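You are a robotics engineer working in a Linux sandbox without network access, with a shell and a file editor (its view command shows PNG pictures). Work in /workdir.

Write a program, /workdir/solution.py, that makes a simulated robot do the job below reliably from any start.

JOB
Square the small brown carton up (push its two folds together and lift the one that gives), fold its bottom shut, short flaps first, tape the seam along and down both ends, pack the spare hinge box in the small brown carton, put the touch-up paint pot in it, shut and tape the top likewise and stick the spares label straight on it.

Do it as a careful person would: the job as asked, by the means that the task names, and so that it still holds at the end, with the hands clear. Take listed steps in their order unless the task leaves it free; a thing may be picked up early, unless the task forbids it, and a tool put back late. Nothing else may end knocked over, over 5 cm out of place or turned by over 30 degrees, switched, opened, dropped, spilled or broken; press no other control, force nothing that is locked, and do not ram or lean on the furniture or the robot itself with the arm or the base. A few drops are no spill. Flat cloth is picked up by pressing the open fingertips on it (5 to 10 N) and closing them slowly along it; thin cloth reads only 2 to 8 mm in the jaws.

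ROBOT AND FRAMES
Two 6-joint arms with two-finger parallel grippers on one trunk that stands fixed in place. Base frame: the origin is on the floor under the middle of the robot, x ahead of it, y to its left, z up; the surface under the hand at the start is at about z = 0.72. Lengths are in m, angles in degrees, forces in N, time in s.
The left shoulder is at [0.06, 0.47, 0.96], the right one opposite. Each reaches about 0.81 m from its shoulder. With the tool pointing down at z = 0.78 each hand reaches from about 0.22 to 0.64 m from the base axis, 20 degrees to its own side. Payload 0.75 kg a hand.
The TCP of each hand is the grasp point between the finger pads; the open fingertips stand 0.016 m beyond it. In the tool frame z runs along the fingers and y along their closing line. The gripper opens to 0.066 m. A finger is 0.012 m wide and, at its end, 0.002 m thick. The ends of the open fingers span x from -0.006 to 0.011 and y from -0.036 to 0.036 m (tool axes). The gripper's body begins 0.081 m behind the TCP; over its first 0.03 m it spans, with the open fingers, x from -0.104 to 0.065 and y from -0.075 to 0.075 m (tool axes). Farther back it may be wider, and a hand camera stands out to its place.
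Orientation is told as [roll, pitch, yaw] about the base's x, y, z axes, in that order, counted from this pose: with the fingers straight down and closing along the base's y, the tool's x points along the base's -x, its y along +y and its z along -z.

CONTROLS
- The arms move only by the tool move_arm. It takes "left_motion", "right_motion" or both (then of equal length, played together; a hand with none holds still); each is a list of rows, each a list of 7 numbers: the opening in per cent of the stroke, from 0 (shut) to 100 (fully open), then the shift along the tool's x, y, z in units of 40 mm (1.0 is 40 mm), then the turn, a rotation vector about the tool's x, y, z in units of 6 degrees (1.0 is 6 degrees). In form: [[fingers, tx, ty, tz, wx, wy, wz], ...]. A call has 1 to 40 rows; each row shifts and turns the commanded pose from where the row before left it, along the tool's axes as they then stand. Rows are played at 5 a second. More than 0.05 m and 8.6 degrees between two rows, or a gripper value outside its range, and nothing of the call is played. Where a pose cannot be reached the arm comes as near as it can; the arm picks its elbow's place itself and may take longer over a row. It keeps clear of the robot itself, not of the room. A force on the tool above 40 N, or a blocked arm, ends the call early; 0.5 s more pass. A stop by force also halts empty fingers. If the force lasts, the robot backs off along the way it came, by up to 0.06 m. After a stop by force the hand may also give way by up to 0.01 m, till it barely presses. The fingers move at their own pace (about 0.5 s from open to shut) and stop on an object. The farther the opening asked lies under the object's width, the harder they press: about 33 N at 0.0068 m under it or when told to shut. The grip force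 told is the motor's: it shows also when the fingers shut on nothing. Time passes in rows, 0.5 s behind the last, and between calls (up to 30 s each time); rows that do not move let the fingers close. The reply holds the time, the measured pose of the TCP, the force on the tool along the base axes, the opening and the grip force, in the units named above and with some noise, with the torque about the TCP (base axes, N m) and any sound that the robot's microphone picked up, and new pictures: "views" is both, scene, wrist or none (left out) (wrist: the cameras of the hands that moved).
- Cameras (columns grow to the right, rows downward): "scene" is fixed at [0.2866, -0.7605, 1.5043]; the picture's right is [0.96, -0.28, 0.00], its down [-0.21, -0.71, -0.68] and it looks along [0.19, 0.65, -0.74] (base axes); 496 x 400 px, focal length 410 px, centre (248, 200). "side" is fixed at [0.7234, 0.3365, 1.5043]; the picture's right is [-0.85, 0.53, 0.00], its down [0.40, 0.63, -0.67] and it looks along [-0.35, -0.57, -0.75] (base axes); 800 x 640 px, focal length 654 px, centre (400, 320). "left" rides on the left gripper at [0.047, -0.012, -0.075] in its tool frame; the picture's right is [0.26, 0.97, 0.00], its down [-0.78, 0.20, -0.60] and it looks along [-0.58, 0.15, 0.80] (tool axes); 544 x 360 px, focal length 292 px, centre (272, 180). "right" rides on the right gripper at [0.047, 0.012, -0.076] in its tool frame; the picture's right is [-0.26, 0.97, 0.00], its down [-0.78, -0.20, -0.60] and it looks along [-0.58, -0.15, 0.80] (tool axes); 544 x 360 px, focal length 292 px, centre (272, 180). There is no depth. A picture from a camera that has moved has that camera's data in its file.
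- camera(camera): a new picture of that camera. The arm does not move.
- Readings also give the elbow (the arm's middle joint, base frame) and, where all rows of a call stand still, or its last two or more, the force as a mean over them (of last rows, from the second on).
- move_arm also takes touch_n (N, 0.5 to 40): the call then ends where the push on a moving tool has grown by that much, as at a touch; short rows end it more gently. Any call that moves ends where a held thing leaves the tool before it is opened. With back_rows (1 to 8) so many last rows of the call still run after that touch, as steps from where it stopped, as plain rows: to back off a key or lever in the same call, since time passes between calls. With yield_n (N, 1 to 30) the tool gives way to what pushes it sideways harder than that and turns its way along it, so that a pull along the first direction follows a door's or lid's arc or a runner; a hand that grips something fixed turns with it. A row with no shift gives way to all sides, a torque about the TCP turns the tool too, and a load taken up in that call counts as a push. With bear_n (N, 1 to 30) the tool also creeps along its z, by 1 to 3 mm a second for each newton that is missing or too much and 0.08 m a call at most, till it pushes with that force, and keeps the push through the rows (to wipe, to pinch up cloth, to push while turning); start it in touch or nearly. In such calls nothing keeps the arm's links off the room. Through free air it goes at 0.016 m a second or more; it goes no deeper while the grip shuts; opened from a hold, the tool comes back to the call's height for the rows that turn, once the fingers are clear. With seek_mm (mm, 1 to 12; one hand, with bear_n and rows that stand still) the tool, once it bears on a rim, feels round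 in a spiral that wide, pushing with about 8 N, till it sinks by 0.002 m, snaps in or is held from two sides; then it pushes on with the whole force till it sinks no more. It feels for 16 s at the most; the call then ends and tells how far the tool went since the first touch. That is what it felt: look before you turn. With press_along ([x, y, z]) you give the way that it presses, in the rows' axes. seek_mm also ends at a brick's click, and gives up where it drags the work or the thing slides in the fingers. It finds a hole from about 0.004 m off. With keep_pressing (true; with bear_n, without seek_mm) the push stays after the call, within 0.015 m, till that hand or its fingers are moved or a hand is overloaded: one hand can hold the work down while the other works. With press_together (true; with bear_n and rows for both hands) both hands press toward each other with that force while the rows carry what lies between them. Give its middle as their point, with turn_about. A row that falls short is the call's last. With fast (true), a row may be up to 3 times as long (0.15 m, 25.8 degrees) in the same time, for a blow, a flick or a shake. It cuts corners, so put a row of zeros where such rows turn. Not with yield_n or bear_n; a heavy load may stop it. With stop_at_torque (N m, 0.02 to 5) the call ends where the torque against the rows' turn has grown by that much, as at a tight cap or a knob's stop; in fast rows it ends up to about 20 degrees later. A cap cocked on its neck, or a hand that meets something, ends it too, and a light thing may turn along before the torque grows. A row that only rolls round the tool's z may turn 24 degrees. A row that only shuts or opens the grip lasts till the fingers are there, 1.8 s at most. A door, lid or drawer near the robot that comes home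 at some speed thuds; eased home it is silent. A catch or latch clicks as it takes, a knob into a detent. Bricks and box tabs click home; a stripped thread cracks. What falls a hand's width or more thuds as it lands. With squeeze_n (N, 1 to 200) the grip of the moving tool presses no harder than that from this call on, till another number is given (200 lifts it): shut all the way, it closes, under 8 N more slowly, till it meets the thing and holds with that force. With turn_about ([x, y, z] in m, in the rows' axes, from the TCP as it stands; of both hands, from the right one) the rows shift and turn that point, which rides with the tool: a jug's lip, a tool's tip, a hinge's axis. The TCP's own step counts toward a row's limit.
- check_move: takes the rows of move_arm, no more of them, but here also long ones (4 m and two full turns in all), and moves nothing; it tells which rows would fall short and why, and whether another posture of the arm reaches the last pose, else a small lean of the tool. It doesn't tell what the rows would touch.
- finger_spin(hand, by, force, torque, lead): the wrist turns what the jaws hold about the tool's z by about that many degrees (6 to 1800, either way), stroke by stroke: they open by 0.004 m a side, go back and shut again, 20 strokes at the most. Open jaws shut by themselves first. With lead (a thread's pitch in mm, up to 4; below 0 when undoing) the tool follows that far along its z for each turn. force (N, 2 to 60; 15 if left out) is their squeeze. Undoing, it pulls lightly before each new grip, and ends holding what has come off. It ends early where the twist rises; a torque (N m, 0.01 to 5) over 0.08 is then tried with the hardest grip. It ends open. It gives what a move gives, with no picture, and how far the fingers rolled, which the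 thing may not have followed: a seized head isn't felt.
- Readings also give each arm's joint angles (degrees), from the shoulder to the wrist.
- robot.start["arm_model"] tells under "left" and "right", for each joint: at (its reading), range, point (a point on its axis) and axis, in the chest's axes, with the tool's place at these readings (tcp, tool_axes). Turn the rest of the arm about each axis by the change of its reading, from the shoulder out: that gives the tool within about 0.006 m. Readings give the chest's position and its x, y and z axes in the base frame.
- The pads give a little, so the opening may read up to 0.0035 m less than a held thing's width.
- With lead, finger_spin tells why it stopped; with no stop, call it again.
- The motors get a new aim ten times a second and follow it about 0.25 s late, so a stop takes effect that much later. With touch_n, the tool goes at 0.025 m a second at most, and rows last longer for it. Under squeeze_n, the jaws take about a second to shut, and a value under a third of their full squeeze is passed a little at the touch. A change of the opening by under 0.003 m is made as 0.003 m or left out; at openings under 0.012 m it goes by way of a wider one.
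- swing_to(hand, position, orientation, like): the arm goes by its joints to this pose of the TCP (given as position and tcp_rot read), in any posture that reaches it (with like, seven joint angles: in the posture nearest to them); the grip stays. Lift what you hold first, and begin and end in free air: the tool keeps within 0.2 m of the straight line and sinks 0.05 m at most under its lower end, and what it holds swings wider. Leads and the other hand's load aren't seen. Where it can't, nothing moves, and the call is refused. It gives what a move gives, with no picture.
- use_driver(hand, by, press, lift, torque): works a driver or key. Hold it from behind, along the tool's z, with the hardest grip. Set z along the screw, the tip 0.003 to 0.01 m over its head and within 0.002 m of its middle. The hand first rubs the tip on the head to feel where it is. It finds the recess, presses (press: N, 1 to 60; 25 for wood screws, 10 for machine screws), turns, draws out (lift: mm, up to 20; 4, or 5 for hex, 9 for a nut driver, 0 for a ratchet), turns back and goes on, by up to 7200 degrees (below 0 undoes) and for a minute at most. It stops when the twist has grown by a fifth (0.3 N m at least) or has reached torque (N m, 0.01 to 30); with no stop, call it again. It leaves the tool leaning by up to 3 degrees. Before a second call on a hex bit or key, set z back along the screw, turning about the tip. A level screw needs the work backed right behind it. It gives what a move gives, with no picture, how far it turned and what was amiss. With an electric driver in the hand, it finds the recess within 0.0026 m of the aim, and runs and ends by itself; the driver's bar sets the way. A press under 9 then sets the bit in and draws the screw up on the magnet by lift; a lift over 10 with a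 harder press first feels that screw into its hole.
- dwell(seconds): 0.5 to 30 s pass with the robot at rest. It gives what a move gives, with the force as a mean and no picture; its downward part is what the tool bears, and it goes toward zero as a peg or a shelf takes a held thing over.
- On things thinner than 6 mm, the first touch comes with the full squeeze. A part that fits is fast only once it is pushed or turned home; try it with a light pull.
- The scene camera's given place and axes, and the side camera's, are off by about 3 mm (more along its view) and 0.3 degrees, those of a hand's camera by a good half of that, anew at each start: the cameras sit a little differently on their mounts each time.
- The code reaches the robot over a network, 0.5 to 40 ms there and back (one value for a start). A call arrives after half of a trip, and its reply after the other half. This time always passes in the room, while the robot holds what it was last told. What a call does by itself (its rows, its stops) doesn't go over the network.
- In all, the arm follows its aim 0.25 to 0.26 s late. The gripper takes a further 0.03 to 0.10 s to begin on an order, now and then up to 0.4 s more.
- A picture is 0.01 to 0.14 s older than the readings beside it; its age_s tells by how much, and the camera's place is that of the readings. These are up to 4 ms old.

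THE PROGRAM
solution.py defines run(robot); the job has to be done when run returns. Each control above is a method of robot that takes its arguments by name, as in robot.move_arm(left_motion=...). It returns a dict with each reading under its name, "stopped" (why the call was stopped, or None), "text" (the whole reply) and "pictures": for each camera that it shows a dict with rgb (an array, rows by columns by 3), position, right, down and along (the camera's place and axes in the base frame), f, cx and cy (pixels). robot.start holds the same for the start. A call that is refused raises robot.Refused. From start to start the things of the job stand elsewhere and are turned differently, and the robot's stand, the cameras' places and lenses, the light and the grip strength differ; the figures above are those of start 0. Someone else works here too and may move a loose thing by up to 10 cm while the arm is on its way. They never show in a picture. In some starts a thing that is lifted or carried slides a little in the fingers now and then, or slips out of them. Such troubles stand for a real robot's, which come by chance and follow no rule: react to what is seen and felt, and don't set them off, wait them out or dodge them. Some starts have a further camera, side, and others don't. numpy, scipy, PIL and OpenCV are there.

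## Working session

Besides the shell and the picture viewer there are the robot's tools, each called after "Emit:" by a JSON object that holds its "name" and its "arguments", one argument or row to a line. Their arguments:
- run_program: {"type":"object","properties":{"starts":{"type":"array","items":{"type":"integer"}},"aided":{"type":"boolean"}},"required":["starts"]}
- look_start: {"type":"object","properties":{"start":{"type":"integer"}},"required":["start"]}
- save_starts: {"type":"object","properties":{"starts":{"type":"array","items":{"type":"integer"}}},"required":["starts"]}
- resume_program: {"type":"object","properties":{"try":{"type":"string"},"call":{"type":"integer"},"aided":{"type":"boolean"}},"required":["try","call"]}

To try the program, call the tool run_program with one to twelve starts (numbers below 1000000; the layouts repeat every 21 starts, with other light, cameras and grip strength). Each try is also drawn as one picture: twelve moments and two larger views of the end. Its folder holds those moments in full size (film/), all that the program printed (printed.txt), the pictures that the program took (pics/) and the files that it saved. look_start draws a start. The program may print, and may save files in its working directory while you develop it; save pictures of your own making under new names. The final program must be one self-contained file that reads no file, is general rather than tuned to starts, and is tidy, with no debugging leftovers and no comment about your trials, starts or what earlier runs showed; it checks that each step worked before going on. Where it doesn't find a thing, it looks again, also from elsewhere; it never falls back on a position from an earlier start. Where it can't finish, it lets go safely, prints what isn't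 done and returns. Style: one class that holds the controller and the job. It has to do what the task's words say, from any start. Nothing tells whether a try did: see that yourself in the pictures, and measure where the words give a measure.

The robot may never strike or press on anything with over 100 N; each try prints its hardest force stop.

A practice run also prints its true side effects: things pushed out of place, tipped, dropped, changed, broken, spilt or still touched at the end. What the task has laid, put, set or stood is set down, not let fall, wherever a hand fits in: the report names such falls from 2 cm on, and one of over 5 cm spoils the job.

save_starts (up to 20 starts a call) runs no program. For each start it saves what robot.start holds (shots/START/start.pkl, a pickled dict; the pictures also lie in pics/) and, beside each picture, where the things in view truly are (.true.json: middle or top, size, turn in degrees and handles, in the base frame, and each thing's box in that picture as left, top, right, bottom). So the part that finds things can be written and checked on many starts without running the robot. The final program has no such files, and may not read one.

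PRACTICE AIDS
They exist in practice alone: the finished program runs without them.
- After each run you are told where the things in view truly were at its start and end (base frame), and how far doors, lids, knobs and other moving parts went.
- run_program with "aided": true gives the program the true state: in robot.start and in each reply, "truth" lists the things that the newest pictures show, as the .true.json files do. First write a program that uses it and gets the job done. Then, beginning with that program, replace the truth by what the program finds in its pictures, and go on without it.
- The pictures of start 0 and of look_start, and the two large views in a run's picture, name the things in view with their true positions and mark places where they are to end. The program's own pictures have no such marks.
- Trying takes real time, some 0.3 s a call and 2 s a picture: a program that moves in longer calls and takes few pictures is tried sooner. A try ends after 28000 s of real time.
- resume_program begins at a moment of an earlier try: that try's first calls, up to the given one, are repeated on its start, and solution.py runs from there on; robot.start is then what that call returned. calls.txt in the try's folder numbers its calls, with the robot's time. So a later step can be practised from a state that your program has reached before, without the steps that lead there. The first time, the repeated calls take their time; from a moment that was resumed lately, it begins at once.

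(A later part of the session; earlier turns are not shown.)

View /workdir/tmp/m.png

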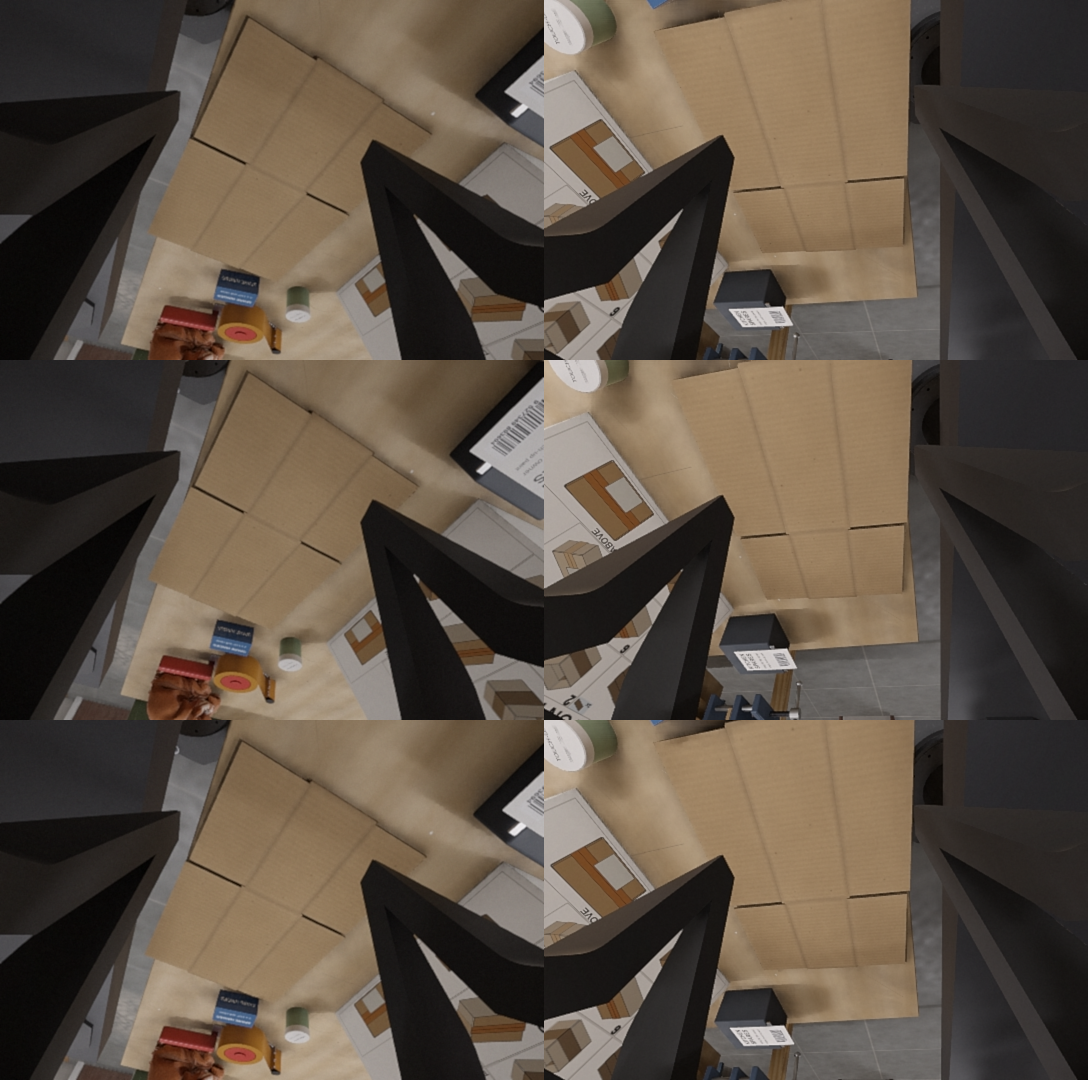

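Emit:
{"name": "run_program", "arguments": {
  "starts": [1014,1015,1016,1017,1018,1019,1020,1021,1022,1023],
  "aided": true
}}

```text
start 1014: the program ran to its end; ended at 1012 s after 544 calls; force stops 0; side effects: none; picture: runs/094_start1014/film.png
truly, at the start (base frame, m): small brown carton middle [0.452, -0.046, 0.722], turned -85.0 degrees; spare hinge box middle [0.46, -0.405, 0.741], turned -77.0 degrees; small brown carton inside top [0.407, -0.05, 0.808], turned -85.0 degrees; touch-up paint pot middle [0.595, -0.399, 0.748], turned -89.0 degrees; spares label middle [0.578, 0.16, 0.795], turned -94.0 degrees; small brown carton back wall middle [0.466, -0.215, 0.732], turned to 178.0 degrees (shut 90.0, open 0.0); small brown carton back bottom flap middle [0.372, -0.223, 0.732], turned to 0.0 degrees (shut 90.0, open 0.0); small brown carton left bottom flap middle [0.359, -0.018, 0.729], turned to 0.0 degrees (shut 90.0, open 0.0); small brown carton back top flap middle [0.559, -0.207, 0.732], turned to 0.0 degrees (shut 90.0, open 0.0); small brown carton left wall middle [0.449, -0.011, 0.729], turned to 2.0 degrees (shut 90.0, open 0.0); small brown carton front bottom flap middle [0.358, -0.054, 0.722], turned to 0.0 degrees (shut 90.0, open 0.0); red tape gun middle [0.509, -0.561, 0.749], turned -9.0 degrees; small brown carton left top flap middle [0.538, -0.003, 0.729], turned to 0.0 degrees (shut 90.0, open 0.0); small brown carton front top flap middle [0.545, -0.038, 0.722], turned to 0.0 degrees (shut 90.0, open 0.0); label feeder middle [0.604, 0.158, 0.757], turned -94.0 degrees; carton leaflet middle [0.763, -0.182, 0.853], turned -94.0 degrees
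truly, at the end (base frame, m): small brown carton middle [0.341, -0.161, 0.772], turned 146.0 degrees; spare hinge box middle [0.366, -0.12, 0.744], turned -124.0 degrees; small brown carton inside top [0.389, -0.089, 0.728], turned 146.0 degrees; touch-up paint pot middle [0.414, -0.048, 0.751], turned -79.0 degrees; spares label middle [0.409, -0.05, 0.825], turned -123.0 degrees; small brown carton front top flap middle [0.365, -0.125, 0.823], turned to 90.2 degrees (shut 90.0, open 0.0); small brown carton left top flap middle [0.451, -0.132, 0.817], turned to 93.3 degrees (shut 90.0, open 0.0)
truly, parts that move: small brown carton back wall turns from 90 (shut) to 0 (open) degrees: 178 at the start, 45 to 178 on the way, 92.3 at the end; small brown carton back bottom flap turns from 90 (shut) to 0 (open) degrees: 0 at the start, -4.6 to 90.4 on the way, 90 at the end; small brown carton left bottom flap turns from 90 (shut) to 0 (open) degrees: 0 at the start, 0 to 159.8 on the way, 91.1 at the end; small brown carton back top flap turns from 90 (shut) to 0 (open) degrees: 0 at the start, -1.3 to 90.4 on the way, 90.4 at the end; small brown carton left wall turns from 90 (shut) to 0 (open) degrees: 2 at the start, 2 to 135 on the way, 87.7 at the end; small brown carton front bottom flap turns from 90 (shut) to 0 (open) degrees: 0 at the start, -1.9 to 90.4 on the way, 90 at the end; small brown carton left top flap turns from 90 (shut) to 0 (open) degrees: 0 at the start, 0 to 155.6 on the way, 93.3 at the end; small brown carton front top flap turns from 90 (shut) to 0 (open) degrees: 0 at the start, -0.8 to 90.4 on the way, 90.2 at the end
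#25 all [1 -5 0] box[0 -4 0] feeder[5 -5 0] gun[-1 -2 0] leaflet[4 -6 0] pot[0 -5 0]
#194 gun in hand [-90 -27 -5] 52.9 true [-92 -25 1] 54.2 roller err [-2 0 11]
#430 gun in hand [-79 -26 -11] 51.6 true [-81 -24 -4] 51.1 roller err [-1 1 5]
#538 label 0.9 0.3 [386 -86 -34][90 96 90 93] label[-1 43 0] inhand[-156 84 239] y-123.0 t0
The carton is packed, taped and labelled.

start 1015: the program ran to its end; ended at 1095 s after 580 calls; force stops 0; side effects: none; picture: runs/094_start1015/film.png
truly, at the start (base frame, m): small brown carton middle [0.362, -0.089, 0.722], turned -76.0 degrees; spare hinge box middle [0.392, -0.448, 0.741], turned 49.0 degrees; small brown carton inside top [0.319, -0.1, 0.808], turned -76.0 degrees; touch-up paint pot middle [0.536, -0.436, 0.748], turned -85.0 degrees; spares label middle [0.521, 0.103, 0.795], turned -86.0 degrees; small brown carton left bottom flap middle [0.266, -0.077, 0.729], turned to 0.0 degrees (shut 90.0, open 0.0); small brown carton left wall middle [0.354, -0.055, 0.729], turned to 2.0 degrees (shut 90.0, open 0.0); small brown carton front bottom flap middle [0.271, -0.112, 0.722], turned to 0.0 degrees (shut 90.0, open 0.0); small brown carton left top flap middle [0.441, -0.033, 0.729], turned to 0.0 degrees (shut 90.0, open 0.0); small brown carton front top flap middle [0.453, -0.066, 0.722], turned to 0.0 degrees (shut 90.0, open 0.0); small brown carton back bottom flap middle [0.312, -0.277, 0.732], turned to 0.0 degrees (shut 90.0, open 0.0); small brown carton right bottom flap middle [0.325, -0.31, 0.725], turned to -0.0 degrees (shut 90.0, open 0.0); small brown carton back wall middle [0.403, -0.254, 0.732], turned to 178.0 degrees (shut 90.0, open 0.0); label feeder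 middle [0.547, 0.105, 0.757], turned -86.0 degrees; red tape gun middle [0.44, -0.59, 0.749], turned 1.0 degrees; small brown carton right wall middle [0.412, -0.288, 0.725], turned to 2.0 degrees (shut 90.0, open 0.0)
truly, at the end (base frame, m): small brown carton middle [0.344, -0.162, 0.772], turned 146.0 degrees; spare hinge box middle [0.371, -0.123, 0.744], turned 56.0 degrees; small brown carton inside top [0.392, -0.09, 0.728], turned 146.0 degrees; touch-up paint pot middle [0.414, -0.053, 0.751], turned -75.0 degrees; spares label middle [0.416, -0.056, 0.825], turned -124.0 degrees; small brown carton front top flap middle [0.368, -0.126, 0.823], turned to 90.3 degrees (shut 90.0, open 0.0); small brown carton left top flap middle [0.455, -0.133, 0.816], turned to 93.7 degrees (shut 90.0, open 0.0)
truly, parts that move: small brown carton left bottom flap turns from 90 (shut) to 0 (open) degrees: 0 at the start, 0 to 160 on the way, 93.2 at the end; small brown carton left wall turns from 90 (shut) to 0 (open) degrees: 2 at the start, 2 to 135 on the way, 88 at the end; small brown carton front bottom flap turns from 90 (shut) to 0 (open) degrees: 0 at the start, -0.7 to 90.5 on the way, 90 at the end; small brown carton left top flap turns from 90 (shut) to 0 (open) degrees: 0 at the start, 0 to 156.5 on the way, 93.7 at the end; small brown carton front top flap turns from 90 (shut) to 0 (open) degrees: 0 at the start, -0.7 to 90.4 on the way, 90.3 at the end; small brown carton back bottom flap turns from 90 (shut) to 0 (open) degrees: 0 at the start, -1.5 to 90.4 on the way, 90 at the end; small brown carton right bottom flap turns from 90 (shut) to 0 (open) degrees: -0 at the start, -0 to 158.8 on the way, 90.6 at the end; small brown carton back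 wall turns from 90 (shut) to 0 (open) degrees: 178 at the start, 45 to 178 on the way, 92 at the end
#25 all [0 -3 0] box[-3 -1 -1] feeder[1 -2 0] gun[-2 1 -1] leaflet[0 -2 0] pot[-3 -1 0]
#204 gun in hand [-83 -25 -9] 38.9 true [-83 -24 -5] 39.3 roller err [0 -1 5]
#305 RECOVER ['pack:2114', 'put_in:2136', 'grasp:2078'] C[346 -190 772] 176 t90 w88
Mishap: the fingers have missed the box.
#464 gun in hand [-83 -25 -6] 39.5 true [-82 -24 -3] 40.7 roller err [0 -2 7]
#574 label -1.2 0.35 [389 -88 -34][90 96 90 94] label[4 42 0] inhand[-171 92 240] y-124.0 t0
The carton is packed, taped and labelled.

start 1016: the program ran to its end; ended at 1056 s after 568 calls; force stops 0; side effects: none; picture: runs/094_start1016/film.png
truly, at the start (base frame, m): small brown carton middle [0.46, -0.055, 0.722], turned -90.0 degrees; spare hinge box middle [0.426, -0.416, 0.741], turned 162.0 degrees; small brown carton inside top [0.415, -0.055, 0.808], turned -90.0 degrees; touch-up paint pot middle [0.59, -0.41, 0.748], turned -90.0 degrees; spares label middle [0.544, 0.16, 0.795], turned -90.0 degrees; small brown carton right wall middle [0.46, -0.26, 0.725], turned to 2.0 degrees (shut 90.0, open 0.0); small brown carton back wall middle [0.46, -0.225, 0.732], turned to 178.0 degrees (shut 90.0, open 0.0); small brown carton right bottom flap middle [0.37, -0.26, 0.725], turned to -0.0 degrees (shut 90.0, open 0.0); small brown carton back bottom flap middle [0.366, -0.225, 0.732], turned to 0.0 degrees (shut 90.0, open 0.0); small brown carton right top flap middle [0.55, -0.26, 0.725], turned to -0.0 degrees (shut 90.0, open 0.0); small brown carton back top flap middle [0.554, -0.225, 0.732], turned to 0.0 degrees (shut 90.0, open 0.0); small brown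 carton left bottom flap middle [0.37, -0.02, 0.729], turned to 0.0 degrees (shut 90.0, open 0.0); small brown carton front bottom flap middle [0.366, -0.055, 0.722], turned to 0.0 degrees (shut 90.0, open 0.0); small brown carton left wall middle [0.46, -0.02, 0.729], turned to 2.0 degrees (shut 90.0, open 0.0); red tape gun middle [0.471, -0.537, 0.749], turned 0.0 degrees; label feeder middle [0.57, 0.16, 0.757], turned -90.0 degrees
truly, at the end (base frame, m): small brown carton middle [0.334, -0.163, 0.772], turned 145.0 degrees; spare hinge box middle [0.362, -0.121, 0.744], turned 55.0 degrees; small brown carton inside top [0.384, -0.092, 0.728], turned 145.0 degrees; touch-up paint pot middle [0.406, -0.053, 0.751], turned -35.0 degrees; spares label middle [0.405, -0.057, 0.825], turned -125.0 degrees; small brown carton front top flap middle [0.359, -0.127, 0.823], turned to 90.2 degrees (shut 90.0, open 0.0); small brown carton left top flap middle [0.445, -0.136, 0.818], turned to 91.3 degrees (shut 90.0, open 0.0)
truly, parts that move: small brown carton right wall turns from 90 (shut) to 0 (open) degrees: 2 at the start, 2 to 135 on the way, 88 at the end; small brown carton back wall turns from 90 (shut) to 0 (open) degrees: 178 at the start, 45 to 178 on the way, 92 at the end; small brown carton right bottom flap turns from 90 (shut) to 0 (open) degrees: -0 at the start, -0.1 to 158.1 on the way, 90.6 at the end; small brown carton back bottom flap turns from 90 (shut) to 0 (open) degrees: 0 at the start, -1.5 to 90.4 on the way, 90 at the end; small brown carton right top flap turns from 90 (shut) to 0 (open) degrees: -0 at the start, -0 to 156.9 on the way, 95.6 at the end; small brown carton back top flap turns from 90 (shut) to 0 (open) degrees: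 0 at the start, -1.3 to 90.4 on the way, 90.4 at the end; small brown carton left bottom flap turns from 90 (shut) to 0 (open) degrees: 0 at the start, 0 to 160.3 on the way, 93.3 at the end; small brown carton front bottom flap turns from 90 (shut) to 0 (open) degrees: 0 at the start, -1.1 to 90.5 on the way, 90 at the end
#25 all [5 3 1] box[10 6 1] feeder[4 6 2] gun[10 8 0] leaflet[9 10 1] pot[10 7 0]
#205 gun in hand [-81 -26 -3] 42.3 true [-80 -25 -9] 42.9 roller err [1 0 -5]
#329 RECOVER ['pack:2114', 'put_in:2136', 'grasp:2078'] C[353 -175 772] 175 t90 w88
Mishap: the fingers have missed the pot.
#456 gun in hand [-87 -26 -8] 51.0 true [-88 -26 -14] 50.9 roller err [-1 -2 -7]
#562 label 0.4 0.38 [381 -90 -35][90 96 90 91] label[0 41 0] inhand[-190 75 227] y-125.0 t0
The carton is packed, taped and labelled.

start 1017: the program ran to its end; ended at 1021 s after 549 calls; force stops 0; side effects: none; picture: runs/094_start1017/film.png
truly, at the start (base frame, m): small brown carton middle [0.439, -0.066, 0.722], turned -78.0 degrees; spare hinge box middle [0.505, -0.4, 0.741], turned 66.0 degrees; small brown carton inside top [0.396, -0.076, 0.808], turned -78.0 degrees; touch-up paint pot middle [0.596, -0.422, 0.748], turned -95.0 degrees; spares label middle [0.545, 0.156, 0.795], turned -77.0 degrees; small brown carton back bottom flap middle [0.384, -0.252, 0.732], turned to 0.0 degrees (shut 90.0, open 0.0); small brown carton right bottom flap middle [0.396, -0.286, 0.725], turned to -0.0 degrees (shut 90.0, open 0.0); small brown carton back wall middle [0.476, -0.232, 0.732], turned to 178.0 degrees (shut 90.0, open 0.0); small brown carton right wall middle [0.483, -0.267, 0.725], turned to 2.0 degrees (shut 90.0, open 0.0); small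 brown carton left bottom flap middle [0.344, -0.051, 0.729], turned to 0.0 degrees (shut 90.0, open 0.0); small brown carton front bottom flap middle [0.348, -0.086, 0.722], turned to 0.0 degrees (shut 90.0, open 0.0); small brown carton left wall middle [0.432, -0.032, 0.729], turned to 2.0 degrees (shut 90.0, open 0.0); small brown carton right top flap middle [0.571, -0.247, 0.725], turned to -0.0 degrees (shut 90.0, open 0.0); small brown carton back top flap middle [0.567, -0.212, 0.732], turned to 0.0 degrees (shut 90.0, open 0.0); red tape gun middle [0.47, -0.554, 0.749], turned -1.0 degrees; small brown carton left top flap middle [0.52, -0.013, 0.729], turned to 0.0 degrees (shut 90.0, open 0.0)
truly, at the end (base frame, m): small brown carton middle [0.344, -0.164, 0.772], turned 147.0 degrees; spare hinge box middle [0.368, -0.122, 0.744], turned -125.0 degrees; touch-up paint pot middle [0.413, -0.056, 0.751], turned -84.0 degrees; spares label middle [0.41, -0.057, 0.825], turned -124.0 degrees; small brown carton front top flap middle [0.368, -0.128, 0.823], turned to 90.2 degrees (shut 90.0, open 0.0); small brown carton left top flap middle [0.454, -0.134, 0.819], turned to 90.7 degrees (shut 90.0, open 0.0)
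truly, parts that move: small brown carton back bottom flap turns from 90 (shut) to 0 (open) degrees: 0 at the start, -2.6 to 90.4 on the way, 90 at the end; small brown carton right bottom flap turns from 90 (shut) to 0 (open) degrees: -0 at the start, -0 to 158.7 on the way, 89.7 at the end; small brown carton back wall turns from 90 (shut) to 0 (open) degrees: 178 at the start, 45 to 178 on the way, 92.2 at the end; small brown carton right wall turns from 90 (shut) to 0 (open) degrees: 2 at the start, 2 to 135 on the way, 87.8 at the end; small brown carton left bottom flap turns from 90 (shut) to 0 (open) degrees: 0 at the start, 0 to 160.1 on the way, 93.7 at the end; small brown carton front bottom flap turns from 90 (shut) to 0 (open) degrees: 0 at the start, -3.6 to 90.5 on the way, 90 at the end; small brown carton left wall turns from 90 (shut) to 0 (open) degrees: 2 at the start, 2 to 135 on the way, 87.8 at the end; small brown carton right top flap turns from 90 (shut) to 0 (open) degrees: -0 at the start, -0 to 157 on the way, 94.8 at the end
#25 all [1 -2 0] box[0 -1 0] feeder[3 -1 0] gun[1 1 -1] leaflet[2 1 0] pot[0 0 0]
#200 gun in hand [-83 -26 -5] 43.0 true [-83 -25 -4] 43.7 roller err [0 0 3]
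#439 gun in hand [-82 -26 -7] 40.1 true [-80 -24 -6] 39.5 roller err [1 1 -1]
#543 label -1.5 0.37 [389 -90 -33][90 95 90 91] label[-1 39 0] inhand[-177 75 237] y-124.0 t0
The carton is packed, taped and labelled.

start 1018: the program ran to its end; ended at 1119 s after 605 calls; force stops 0; side effects: work shirt was pushed out of place; picture: runs/094_start1018/film.png
truly, at the start (base frame, m): small brown carton middle [0.42, -0.015, 0.722], turned -85.0 degrees; spare hinge box middle [0.453, -0.429, 0.741], turned -104.0 degrees; small brown carton inside top [0.375, -0.019, 0.808], turned -85.0 degrees; touch-up paint pot middle [0.56, -0.414, 0.748], turned -125.0 degrees; spares label middle [0.587, 0.168, 0.795], turned -119.0 degrees; red tape gun middle [0.434, -0.557, 0.749], turned -1.0 degrees; small brown carton left bottom flap middle [0.327, 0.012, 0.729], turned to 0.0 degrees (shut 90.0, open 0.0); small brown carton left wall middle [0.416, 0.02, 0.729], turned to 2.0 degrees (shut 90.0, open 0.0); small brown carton front bottom flap middle [0.326, -0.023, 0.722], turned to 0.0 degrees (shut 90.0, open 0.0); small brown carton right wall middle [0.439, -0.219, 0.725], turned to 2.0 degrees (shut 90.0, open 0.0); small brown carton right top flap middle [0.528, -0.21, 0.725], turned to -0.0 degrees (shut 90.0, open 0.0); small brown carton back wall middle [0.436, -0.184, 0.732], turned to 178.0 degrees (shut 90.0, open 0.0); small brown carton left top flap middle [0.506, 0.029, 0.729], turned to 0.0 degrees (shut 90.0, open 0.0); small brown carton back top flap middle [0.529, -0.175, 0.732], turned to 0.0 degrees (shut 90.0, open 0.0); small brown carton back bottom flap middle [0.342, -0.192, 0.732], turned to 0.0 degrees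 (shut 90.0, open 0.0); small brown carton front top flap middle [0.513, -0.006, 0.722], turned to 0.0 degrees (shut 90.0, open 0.0)
truly, at the end (base frame, m): small brown carton middle [0.342, -0.167, 0.772], turned 146.0 degrees; spare hinge box middle [0.37, -0.125, 0.744], turned -125.0 degrees; small brown carton inside top [0.391, -0.095, 0.728], turned 146.0 degrees; touch-up paint pot middle [0.416, -0.054, 0.751], turned -114.0 degrees; spares label middle [0.413, -0.058, 0.825], turned -123.0 degrees
truly, parts that move: small brown carton left bottom flap turns from 90 (shut) to 0 (open) degrees: 0 at the start, -0.7 to 160.1 on the way, 91.3 at the end; small brown carton left wall turns from 90 (shut) to 0 (open) degrees: 2 at the start, 2 to 135 on the way, 87.8 at the end; small brown carton front bottom flap turns from 90 (shut) to 0 (open) degrees: 0 at the start, -0.2 to 90.5 on the way, 90 at the end; small brown carton right wall turns from 90 (shut) to 0 (open) degrees: 2 at the start, 2 to 135 on the way, 87.8 at the end; small brown carton right top flap turns from 90 (shut) to 0 (open) degrees: -0 at the start, -0 to 157.2 on the way, 95.1 at the end; small brown carton back wall turns from 90 (shut) to 0 (open) degrees: 178 at the start, 45 to 178 on the way, 92.2 at the end; small brown carton left top flap turns from 90 (shut) to 0 (open) degrees: 0 at the start, 0 to 156.3 on the way, 93 at the end; small brown carton back top flap turns from 90 (shut) to 0 (open) degrees: 0 at the start, -2.4 to 90.4 on the way, 90.4 at the end
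#25 all [-4 -2 0] box[-3 -3 1] feeder[-3 -4 -1] gun[-3 1 0] leaflet[-2 -1 0] pot[-4 -1 0]
#193 STOP grasp_gun:1826 stopped in row 5 (right hand): the held thing left the tool; the commanded pose is now the
Taking the gun again: the gun has slipped out of the fingers.
#222 gun in hand [-83 -26 -7] 52.5 true [-84 -28 -2] 52.4 roller err [-2 -4 5]
#455 gun in hand [-82 -26 -10] 51.4 true [-84 -27 -4] 51.5 roller err [-2 -4 6]
#489 STOP put_back:1863 stopped in row 5 (right hand): the held thing left the tool; the commanded pose is now the
#489 TEXT put_back:1863 heard: thud
#489 RECOVER ['shut_and_tape:2017', 'put_back:1863', 'travel:1112', 'take_route:1099', 'play:2366', 'play:987', 'take_stop:824'] C[344 -164 772] 145 t90 w88
Mishap: the gun has slipped out of the fingers.
#568 label 1.1 0.36 [388 -93 -34][90 95 90 93] label[0 43 0] inhand[-176 93 232] y-123.0 t0
#582 still gun 0.25 [-4 -1 1]
The carton is packed, taped and labelled.

start 1019: the program ran to its end; ended at 1115 s after 593 calls; force stops 0; side effects: none; picture: runs/094_start1019/film.png
truly, at the start (base frame, m): small brown carton middle [0.448, -0.113, 0.722], turned -83.0 degrees; spare hinge box middle [0.4, -0.456, 0.741], turned -5.0 degrees; small brown carton inside top [0.404, -0.118, 0.808], turned -83.0 degrees; touch-up paint pot middle [0.512, -0.449, 0.748], turned -113.0 degrees; spares label middle [0.528, 0.122, 0.795], turned -101.0 degrees; small brown carton left bottom flap middle [0.355, -0.088, 0.729], turned to 0.0 degrees (shut 90.0, open 0.0); small brown carton left wall middle [0.444, -0.078, 0.729], turned to 2.0 degrees (shut 90.0, open 0.0); small brown carton front bottom flap middle [0.355, -0.123, 0.722], turned to 0.0 degrees (shut 90.0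, open 0.0); label feeder middle [0.554, 0.117, 0.757], turned -101.0 degrees; small brown carton back bottom flap middle [0.374, -0.292, 0.732], turned to 0.0 degrees (shut 90.0, open 0.0); small brown carton left top flap middle [0.534, -0.068, 0.729], turned to 0.0 degrees (shut 90.0, open 0.0); small brown carton right bottom flap middle [0.382, -0.327, 0.725], turned to -0.0 degrees (shut 90.0, open 0.0); small brown carton front top flap middle [0.542, -0.102, 0.722], turned to 0.0 degrees (shut 90.0, open 0.0); small brown carton back wall middle [0.468, -0.282, 0.732], turned to 178.0 degrees (shut 90.0, open 0.0); small brown carton right wall middle [0.472, -0.317, 0.725], turned to 2.0 degrees (shut 90.0, open 0.0); small brown carton back top flap middle [0.561, -0.271, 0.732], turned to 0.0 degrees (shut 90.0, open 0.0)
truly, at the end (base frame, m): small brown carton middle [0.339, -0.18, 0.772], turned 147.0 degrees; spare hinge box middle [0.363, -0.142, 0.744], turned -124.0 degrees; small brown carton inside top [0.387, -0.107, 0.728], turned 147.0 degrees; touch-up paint pot middle [0.408, -0.074, 0.751], turned -101.0 degrees; spares label middle [0.405, -0.075, 0.825], turned -124.0 degrees; small brown carton front top flap middle [0.363, -0.144, 0.823], turned to 90.2 degrees (shut 90.0, open 0.0); small brown carton left top flap middle [0.45, -0.15, 0.817], turned to 93.4 degrees (shut 90.0, open 0.0)
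truly, parts that move: small brown carton left bottom flap turns from 90 (shut) to 0 (open) degrees: 0 at the start, -0.4 to 160.7 on the way, 93.9 at the end; small brown carton left wall turns from 90 (shut) to 0 (open) degrees: 2 at the start, 2 to 135 on the way, 88.1 at the end; small brown carton front bottom flap turns from 90 (shut) to 0 (open) degrees: 0 at the start, -6.2 to 90.6 on the way, 90 at the end; small brown carton back bottom flap turns from 90 (shut) to 0 (open) degrees: 0 at the start, -1.8 to 90.5 on the way, 90 at the end; small brown carton left top flap turns from 90 (shut) to 0 (open) degrees: 0 at the start, -0.5 to 155.7 on the way, 93.4 at the end; small brown carton right bottom flap turns from 90 (shut) to 0 (open) degrees: -0 at the start, -0.3 to 158.1 on the way, 89.7 at the end; small brown carton front top flap turns from 90 (shut) to 0 (open) degrees: 0 at the start, -0.4 to 90.4 on the way, 90.2 at the end; small brown carton back wall turns from 90 (shut) to 0 (open) degrees: 178 at the start, 45 to 178 on the way, 91.9 at the end
#25 all [1 3 0] box[3 1 2] feeder[1 5 2] gun[4 4 -1] leaflet[5 3 0] pot[3 2 0]
#221 gun in hand [-81 -27 -8] 51.3 true [-80 -26 -9] 50.6 roller err [1 1 -4]
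#324 still box 0.05 [91 12 -1]
#324 RECOVER ['pack:2114', 'put_in:2136', 'grasp:2071'] C[348 -172 772] 176 t90 w88
Mishap: the box has been moved.
#483 gun in hand [-80 -26 -8] 51.5 true [-80 -26 -9] 50.8 roller err [1 0 -3]
#587 label 0.2 0.26 [384 -106 -33][90 95 90 93] label[1 37 0] inhand[-192 62 224] y-124.0 t0
The carton is packed, taped and labelled.

start 1020: the program ran to its end; ended at 1100 s after 602 calls; force stops 0; side effects: none; picture: runs/094_start1020/film.png
truly, at the start (base frame, m): spare hinge box middle [0.433, -0.463, 0.741], turned -132.0 degrees; small brown carton inside top [0.365, -0.105, 0.808], turned -90.0 degrees; touch-up paint pot middle [0.54, -0.46, 0.748], turned -90.0 degrees; spares label middle [0.494, 0.11, 0.795], turned -90.0 degrees; small brown carton left bottom flap middle [0.32, -0.07, 0.729], turned to 0.0 degrees (shut 90.0, open 0.0); small brown carton left wall middle [0.41, -0.07, 0.729], turned to 2.0 degrees (shut 90.0, open 0.0); small brown carton front bottom flap middle [0.316, -0.105, 0.722], turned to 0.0 degrees (shut 90.0, open 0.0); label feeder middle [0.52, 0.11, 0.757], turned -90.0 degrees; small brown carton left top flap middle [0.5, -0.07, 0.729], turned to 0.0 degrees (shut 90.0, open 0.0); small brown carton front top flap middle [0.504, -0.105, 0.722], turned to 0.0 degrees (shut 90.0, open 0.0); small brown carton right wall middle [0.41, -0.31, 0.725], turned to 2.0 degrees (shut 90.0, open 0.0); small brown carton back wall middle [0.41, -0.275, 0.732], turned to 178.0 degrees (shut 90.0, open 0.0); red tape gun middle [0.421, -0.587, 0.749], turned 0.0 degrees; small brown carton right bottom flap middle [0.32, -0.31, 0.725], turned to -0.0 degrees (shut 90.0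, open 0.0); small brown carton right top flap middle [0.5, -0.31, 0.725], turned to -0.0 degrees (shut 90.0, open 0.0); small brown carton back bottom flap middle [0.316, -0.275, 0.732], turned to 0.0 degrees (shut 90.0, open 0.0)
truly, at the end (base frame, m): small brown carton middle [0.344, -0.168, 0.772], turned 147.0 degrees; spare hinge box middle [0.37, -0.13, 0.744], turned -123.0 degrees; small brown carton inside top [0.392, -0.096, 0.728], turned 147.0 degrees; touch-up paint pot middle [0.414, -0.059, 0.751], turned -79.0 degrees; spares label middle [0.418, -0.061, 0.825], turned -121.0 degrees
truly, parts that move: small brown carton left bottom flap turns from 90 (shut) to 0 (open) degrees: 0 at the start, -0.1 to 160.7 on the way, 91 at the end; small brown carton left wall turns from 90 (shut) to 0 (open) degrees: 2 at the start, 2 to 135 on the way, 88.2 at the end; small brown carton front bottom flap turns from 90 (shut) to 0 (open) degrees: 0 at the start, -5.2 to 90.5 on the way, 90 at the end; small brown carton left top flap turns from 90 (shut) to 0 (open) degrees: 0 at the start, -0.9 to 156.5 on the way, 93.3 at the end; small brown carton front top flap turns from 90 (shut) to 0 (open) degrees: 0 at the start, -0.6 to 90.4 on the way, 90.2 at the end; small brown carton right wall turns from 90 (shut) to 0 (open) degrees: 2 at the start, 2 to 135 on the way, 88.2 at the end; small brown carton back wall turns from 90 (shut) to 0 (open) degrees: 178 at the start, 45 to 178 on the way, 91.8 at the end; small brown carton right bottom flap turns from 90 (shut) to 0 (open) degrees: -0 at the start, -0.3 to 160.6 on the way, 90.5 at the end
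#25 all [0 1 1] box[3 3 0] feeder[0 3 0] gun[3 3 -1] leaflet[2 4 0] pot[2 2 0]
#200 gun in hand [-85 -27 -8] 51.4 true [-85 -28 -11] 50.8 roller err [0 -2 -5]
#300 STOP grasp:2082 stopped in row 5 (right hand): the held thing left the tool; the commanded pose is now the
#300 RECOVER ['pack:2114', 'put_in:2136', 'grasp:2082', 'move:1006', 'play:2366', 'play:987', 'take_stop:824'] C[355 -174 772] -176 t90 w88
Mishap: the box has slipped out of the fingers.
#451 gun in hand [-82 -27 -9] 51.3 true [-82 -28 -12] 50.2 roller err [0 -2 -6]
#487 STOP put_back:1864 stopped in row 5 (right hand): the held thing left the tool; the commanded pose is now the
#487 RECOVER ['shut_and_tape:2017', 'put_back:1864', 'move:1006', 'play:2366', 'play:987', 'take_stop:824'] C[345 -166 772] 146 t90 w88
Mishap: the gun has slipped out of the fingers.
#571 label 2.6 0.33 [389 -94 -33][90 94 90 93] label[6 43 0] inhand[-186 89 225] y-121.0 t0
The carton is packed, taped and labelled.

start 1021: the program ran to its end; ended at 1016 s after 550 calls; force stops 0; side effects: none; picture: runs/094_start1021/film.png
truly, at the start (base frame, m): small brown carton middle [0.414, -0.039, 0.722], turned -83.0 degrees; spare hinge box middle [0.497, -0.391, 0.741], turned 3.0 degrees; small brown carton inside top [0.37, -0.044, 0.808], turned -83.0 degrees; touch-up paint pot middle [0.593, -0.397, 0.748], turned -92.0 degrees; spares label middle [0.573, 0.148, 0.795], turned -103.0 degrees; small brown carton back bottom flap middle [0.342, -0.219, 0.732], turned to 0.0 degrees (shut 90.0, open 0.0); small brown carton back wall middle [0.435, -0.207, 0.732], turned to 178.0 degrees (shut 90.0, open 0.0); small brown carton left bottom flap middle [0.32, -0.015, 0.729], turned to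 0.0 degrees (shut 90.0, open 0.0); small brown carton left wall middle [0.41, -0.004, 0.729], turned to 2.0 degrees (shut 90.0, open 0.0); small brown carton front bottom flap middle [0.321, -0.05, 0.722], turned to 0.0 degrees (shut 90.0, open 0.0); red tape gun middle [0.464, -0.519, 0.749], turned -2.0 degrees; small brown carton left top flap middle [0.499, 0.007, 0.729], turned to 0.0 degrees (shut 90.0, open 0.0); small brown carton back top flap middle [0.528, -0.196, 0.732], turned to 0.0 degrees (shut 90.0, open 0.0); small brown carton front top flap middle [0.507, -0.027, 0.722], turned to 0.0 degrees (shut 90.0, open 0.0); label feeder middle [0.598, 0.142, 0.757], turned -103.0 degrees; carton leaflet middle [0.757, -0.201, 0.853], turned -96.0 degrees
truly, at the end (base frame, m): small brown carton middle [0.343, -0.164, 0.772], turned 147.0 degrees; spare hinge box middle [0.365, -0.123, 0.744], turned -123.0 degrees; small brown carton inside top [0.39, -0.091, 0.728], turned 147.0 degrees; touch-up paint pot middle [0.416, -0.053, 0.751], turned -80.0 degrees; spares label middle [0.408, -0.055, 0.825], turned -123.0 degrees; small brown carton front top flap middle [0.366, -0.128, 0.823], turned to 90.2 degrees (shut 90.0, open 0.0); small brown carton left top flap middle [0.453, -0.133, 0.816], turned to 94.3 degrees (shut 90.0, open 0.0); red tape gun middle [0.471, -0.519, 0.749], turned -2.0 degrees
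truly, parts that move: small brown carton back bottom flap turns from 90 (shut) to 0 (open) degrees: 0 at the start, -1.8 to 90.4 on the way, 90 at the end; small brown carton back wall turns from 90 (shut) to 0 (open) degrees: 178 at the start, 45 to 178 on the way, 92.1 at the end; small brown carton left bottom flap turns from 90 (shut) to 0 (open) degrees: 0 at the start, 0 to 160 on the way, 92.8 at the end; small brown carton left wall turns from 90 (shut) to 0 (open) degrees: 2 at the start, 2 to 135 on the way, 87.9 at the end; small brown carton front bottom flap turns from 90 (shut) to 0 (open) degrees: 0 at the start, -2 to 90.5 on the way, 90 at the end; small brown carton left top flap turns from 90 (shut) to 0 (open) degrees: 0 at the start, -0.2 to 157.2 on the way, 94.3 at the end; small brown carton back top flap turns from 90 (shut) to 0 (open) degrees: 0 at the start, -0.5 to 90.4 on the way, 90.3 at the end; small brown carton front top flap turns from 90 (shut) to 0 (open) degrees: 0 at the start, -0.8 to 90.4 on the way, 90.2 at the end
#25 all [1 -2 0] box[2 1 0] feeder[2 0 0] gun[1 1 0] leaflet[3 -1 0] pot[1 -1 0]
#194 gun in hand [-83 -27 -8] 52.5 true [-85 -27 -4] 51.7 roller err [-1 0 1]
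#439 gun in hand [-82 -26 -7] 53.2 true [-83 -27 -4] 52.1 roller err [-1 1 0]
#544 label 0.4 0.36 [387 -90 -33][90 92 90 94] label[-2 40 0] inhand[-186 73 230] y-123.0 t0
The carton is packed, taped and labelled.

start 1022: the program ran to its end; ended at 1071 s after 592 calls; force stops 0; side effects: none; picture: runs/094_start1022/film.png
truly, at the start (base frame, m): small brown carton middle [0.41, -0.105, 0.722], turned -90.0 degrees; spare hinge box middle [0.418, -0.447, 0.741], turned 26.0 degrees; small brown carton inside top [0.365, -0.105, 0.808], turned -90.0 degrees; touch-up paint pot middle [0.54, -0.46, 0.748], turned -90.0 degrees; spares label middle [0.494, 0.11, 0.795], turned -90.0 degrees; small brown carton left bottom flap middle [0.32, -0.07, 0.729], turned to 0.0 degrees (shut 90.0, open 0.0); small brown carton left wall middle [0.41, -0.07, 0.729], turned to 2.0 degrees (shut 90.0, open 0.0); label feeder middle [0.52, 0.11, 0.757], turned -90.0 degrees; small brown carton front bottom flap middle [0.316, -0.105, 0.722], turned to 0.0 degrees (shut 90.0, open 0.0); small brown carton left top flap middle [0.5, -0.07, 0.729], turned to 0.0 degrees (shut 90.0, open 0.0); small brown carton back wall middle [0.41, -0.275, 0.732], turned to 178.0 degrees (shut 90.0, open 0.0); small brown carton back bottom flap middle [0.316, -0.275, 0.732], turned to 0.0 degrees (shut 90.0, open 0.0); small brown carton front top flap middle [0.504, -0.105, 0.722], turned to 0.0 degrees (shut 90.0, open 0.0); red tape gun middle [0.421, -0.587, 0.749], turned 0.0 degrees; small brown carton back top flap middle [0.504, -0.275, 0.732], turned to 0.0 degrees (shut 90.0, open 0.0); carton leaflet middle [0.72, -0.24, 0.853], turned -90.0 degrees
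truly, at the end (base frame, m): small brown carton middle [0.334, -0.164, 0.772], turned 146.0 degrees; spare hinge box middle [0.362, -0.121, 0.744], turned -123.0 degrees; small brown carton inside top [0.383, -0.092, 0.728], turned 146.0 degrees; touch-up paint pot middle [0.406, -0.057, 0.751], turned -80.0 degrees; spares label middle [0.403, -0.058, 0.825], turned -123.0 degrees; small brown carton front top flap middle [0.358, -0.128, 0.823], turned to 90.2 degrees (shut 90.0, open 0.0); small brown carton left top flap middle [0.445, -0.135, 0.817], turned to 93.4 degrees (shut 90.0, open 0.0)
truly, parts that move: small brown carton left bottom flap turns from 90 (shut) to 0 (open) degrees: 0 at the start, 0 to 160.3 on the way, 93.3 at the end; small brown carton left wall turns from 90 (shut) to 0 (open) degrees: 2 at the start, 2 to 135 on the way, 88 at the end; small brown carton front bottom flap turns from 90 (shut) to 0 (open) degrees: 0 at the start, -3.7 to 90.5 on the way, 90 at the end; small brown carton left top flap turns from 90 (shut) to 0 (open) degrees: 0 at the start, -0.2 to 155.7 on the way, 93.4 at the end; small brown carton back wall turns from 90 (shut) to 0 (open) degrees: 178 at the start, 45 to 178 on the way, 92 at the end; small brown carton back bottom flap turns from 90 (shut) to 0 (open) degrees: 0 at the start, -1.8 to 90.4 on the way, 90 at the end; small brown carton front top flap turns from 90 (shut) to 0 (open) degrees: 0 at the start, -0.6 to 90.4 on the way, 90.2 at the end; small brown carton back top flap turns from 90 (shut) to 0 (open) degrees: 0 at the start, -1.1 to 90.4 on the way, 90.4 at the end
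#25 all [2 1 0] box[4 1 0] feeder[3 2 0] gun[4 3 -2] leaflet[5 2 0] pot[3 2 0]
#211 gun in hand [-82 -25 -6] 51.9 true [-81 -26 -6] 52.0 roller err [0 -1 0]
#314 RECOVER ['pack:2114', 'put_in:2136', 'grasp:2078'] C[353 -171 772] -176 t90 w88
Mishap: the fingers have missed the box.
#478 gun in hand [-83 -25 -7] 51.3 true [-83 -26 -7] 51.1 roller err [0 -1 -1]
#586 label 0.9 0.29 [380 -90 -34][90 94 90 93] label[1 40 0] inhand[-188 74 230] y-123.0 t0
The carton is packed, taped and labelled.

start 1023: the program ran to its end; ended at 1024 s after 552 calls; force stops 0; side effects: none; picture: runs/094_start1023/film.png
truly, at the start (base frame, m): spare hinge box middle [0.427, -0.437, 0.741], turned -19.0 degrees; small brown carton inside top [0.373, -0.107, 0.808], turned -82.0 degrees; touch-up paint pot middle [0.597, -0.444, 0.748], turned -98.0 degrees; spares label middle [0.539, 0.149, 0.795], turned -75.0 degrees; small brown carton back bottom flap middle [0.347, -0.282, 0.732], turned to 0.0 degrees (shut 90.0, open 0.0); small brown carton back wall middle [0.44, -0.27, 0.732], turned to 178.0 degrees (shut 90.0, open 0.0); small brown carton left bottom flap middle [0.323, -0.079, 0.729], turned to 0.0 degrees (shut 90.0, open 0.0); small brown carton right top flap middle [0.534, -0.292, 0.725], turned to -0.0 degrees (shut 90.0, open 0.0); small brown carton left wall middle [0.412, -0.066, 0.729], turned to 2.0 degrees (shut 90.0, open 0.0); small brown carton back top flap middle [0.533, -0.257, 0.732], turned to 0.0 degrees (shut 90.0, open 0.0); small brown carton front bottom flap middle [0.324, -0.114, 0.722], turned to 0.0 degrees (shut 90.0, open 0.0); small brown carton left top flap middle [0.502, -0.054, 0.729], turned to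 0.0 degrees (shut 90.0, open 0.0); red tape gun middle [0.485, -0.564, 0.749], turned 2.0 degrees; small brown carton front top flap middle [0.51, -0.089, 0.722], turned to 0.0 degrees (shut 90.0, open 0.0); label feeder middle [0.564, 0.156, 0.757], turned -75.0 degrees
truly, at the end (base frame, m): small brown carton middle [0.34, -0.165, 0.772], turned 147.0 degrees; spare hinge box middle [0.366, -0.126, 0.744], turned -123.0 degrees; small brown carton inside top [0.388, -0.092, 0.728], turned 147.0 degrees; touch-up paint pot middle [0.407, -0.055, 0.751], turned -85.0 degrees; spares label middle [0.407, -0.051, 0.825], turned -123.0 degrees; small brown carton front top flap middle [0.364, -0.129, 0.823], turned to 90.2 degrees (shut 90.0, open 0.0); small brown carton left top flap middle [0.45, -0.135, 0.816], turned to 93.7 degrees (shut 90.0, open 0.0)
truly, parts that move: small brown carton back bottom flap turns from 90 (shut) to 0 (open) degrees: 0 at the start, -2.6 to 90.5 on the way, 90 at the end; small brown carton back wall turns from 90 (shut) to 0 (open) degrees: 178 at the start, 45 to 178 on the way, 92.2 at the end; small brown carton left bottom flap turns from 90 (shut) to 0 (open) degrees: 0 at the start, 0 to 160 on the way, 92 at the end; small brown carton right top flap turns from 90 (shut) to 0 (open) degrees: -0 at the start, -0 to 155.2 on the way, 91.1 at the end; small brown carton left wall turns from 90 (shut) to 0 (open) degrees: 2 at the start, 2 to 135 on the way, 87.8 at the end; small brown carton back top flap turns from 90 (shut) to 0 (open) degrees: 0 at the start, 0 to 90.4 on the way, 90.3 at the end; small brown carton front bottom flap turns from 90 (shut) to 0 (open) degrees: 0 at the start, -1.5 to 90.5 on the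 way, 90 at the end; small brown carton left top flap turns from 90 (shut) to 0 (open) degrees: 0 at the start, -0.5 to 156.9 on the way, 93.7 at the end
#25 all [2 -2 0] box[3 -1 -1] feeder[3 2 0] gun[3 1 0] leaflet[5 1 0] pot[4 -1 0]
#207 gun in hand [-80 -27 -9] 51.8 true [-81 -26 -7] 51.7 roller err [-2 0 1]
#441 gun in hand [-87 -27 -10] 51.6 true [-89 -25 -9] 50.7 roller err [-2 1 -2]
#546 label -0.4 0.34 [385 -90 -33][90 91 90 94] label[-3 45 0] inhand[-175 73 232] y-123.0 t0
The carton is packed, taped and labelled.
```

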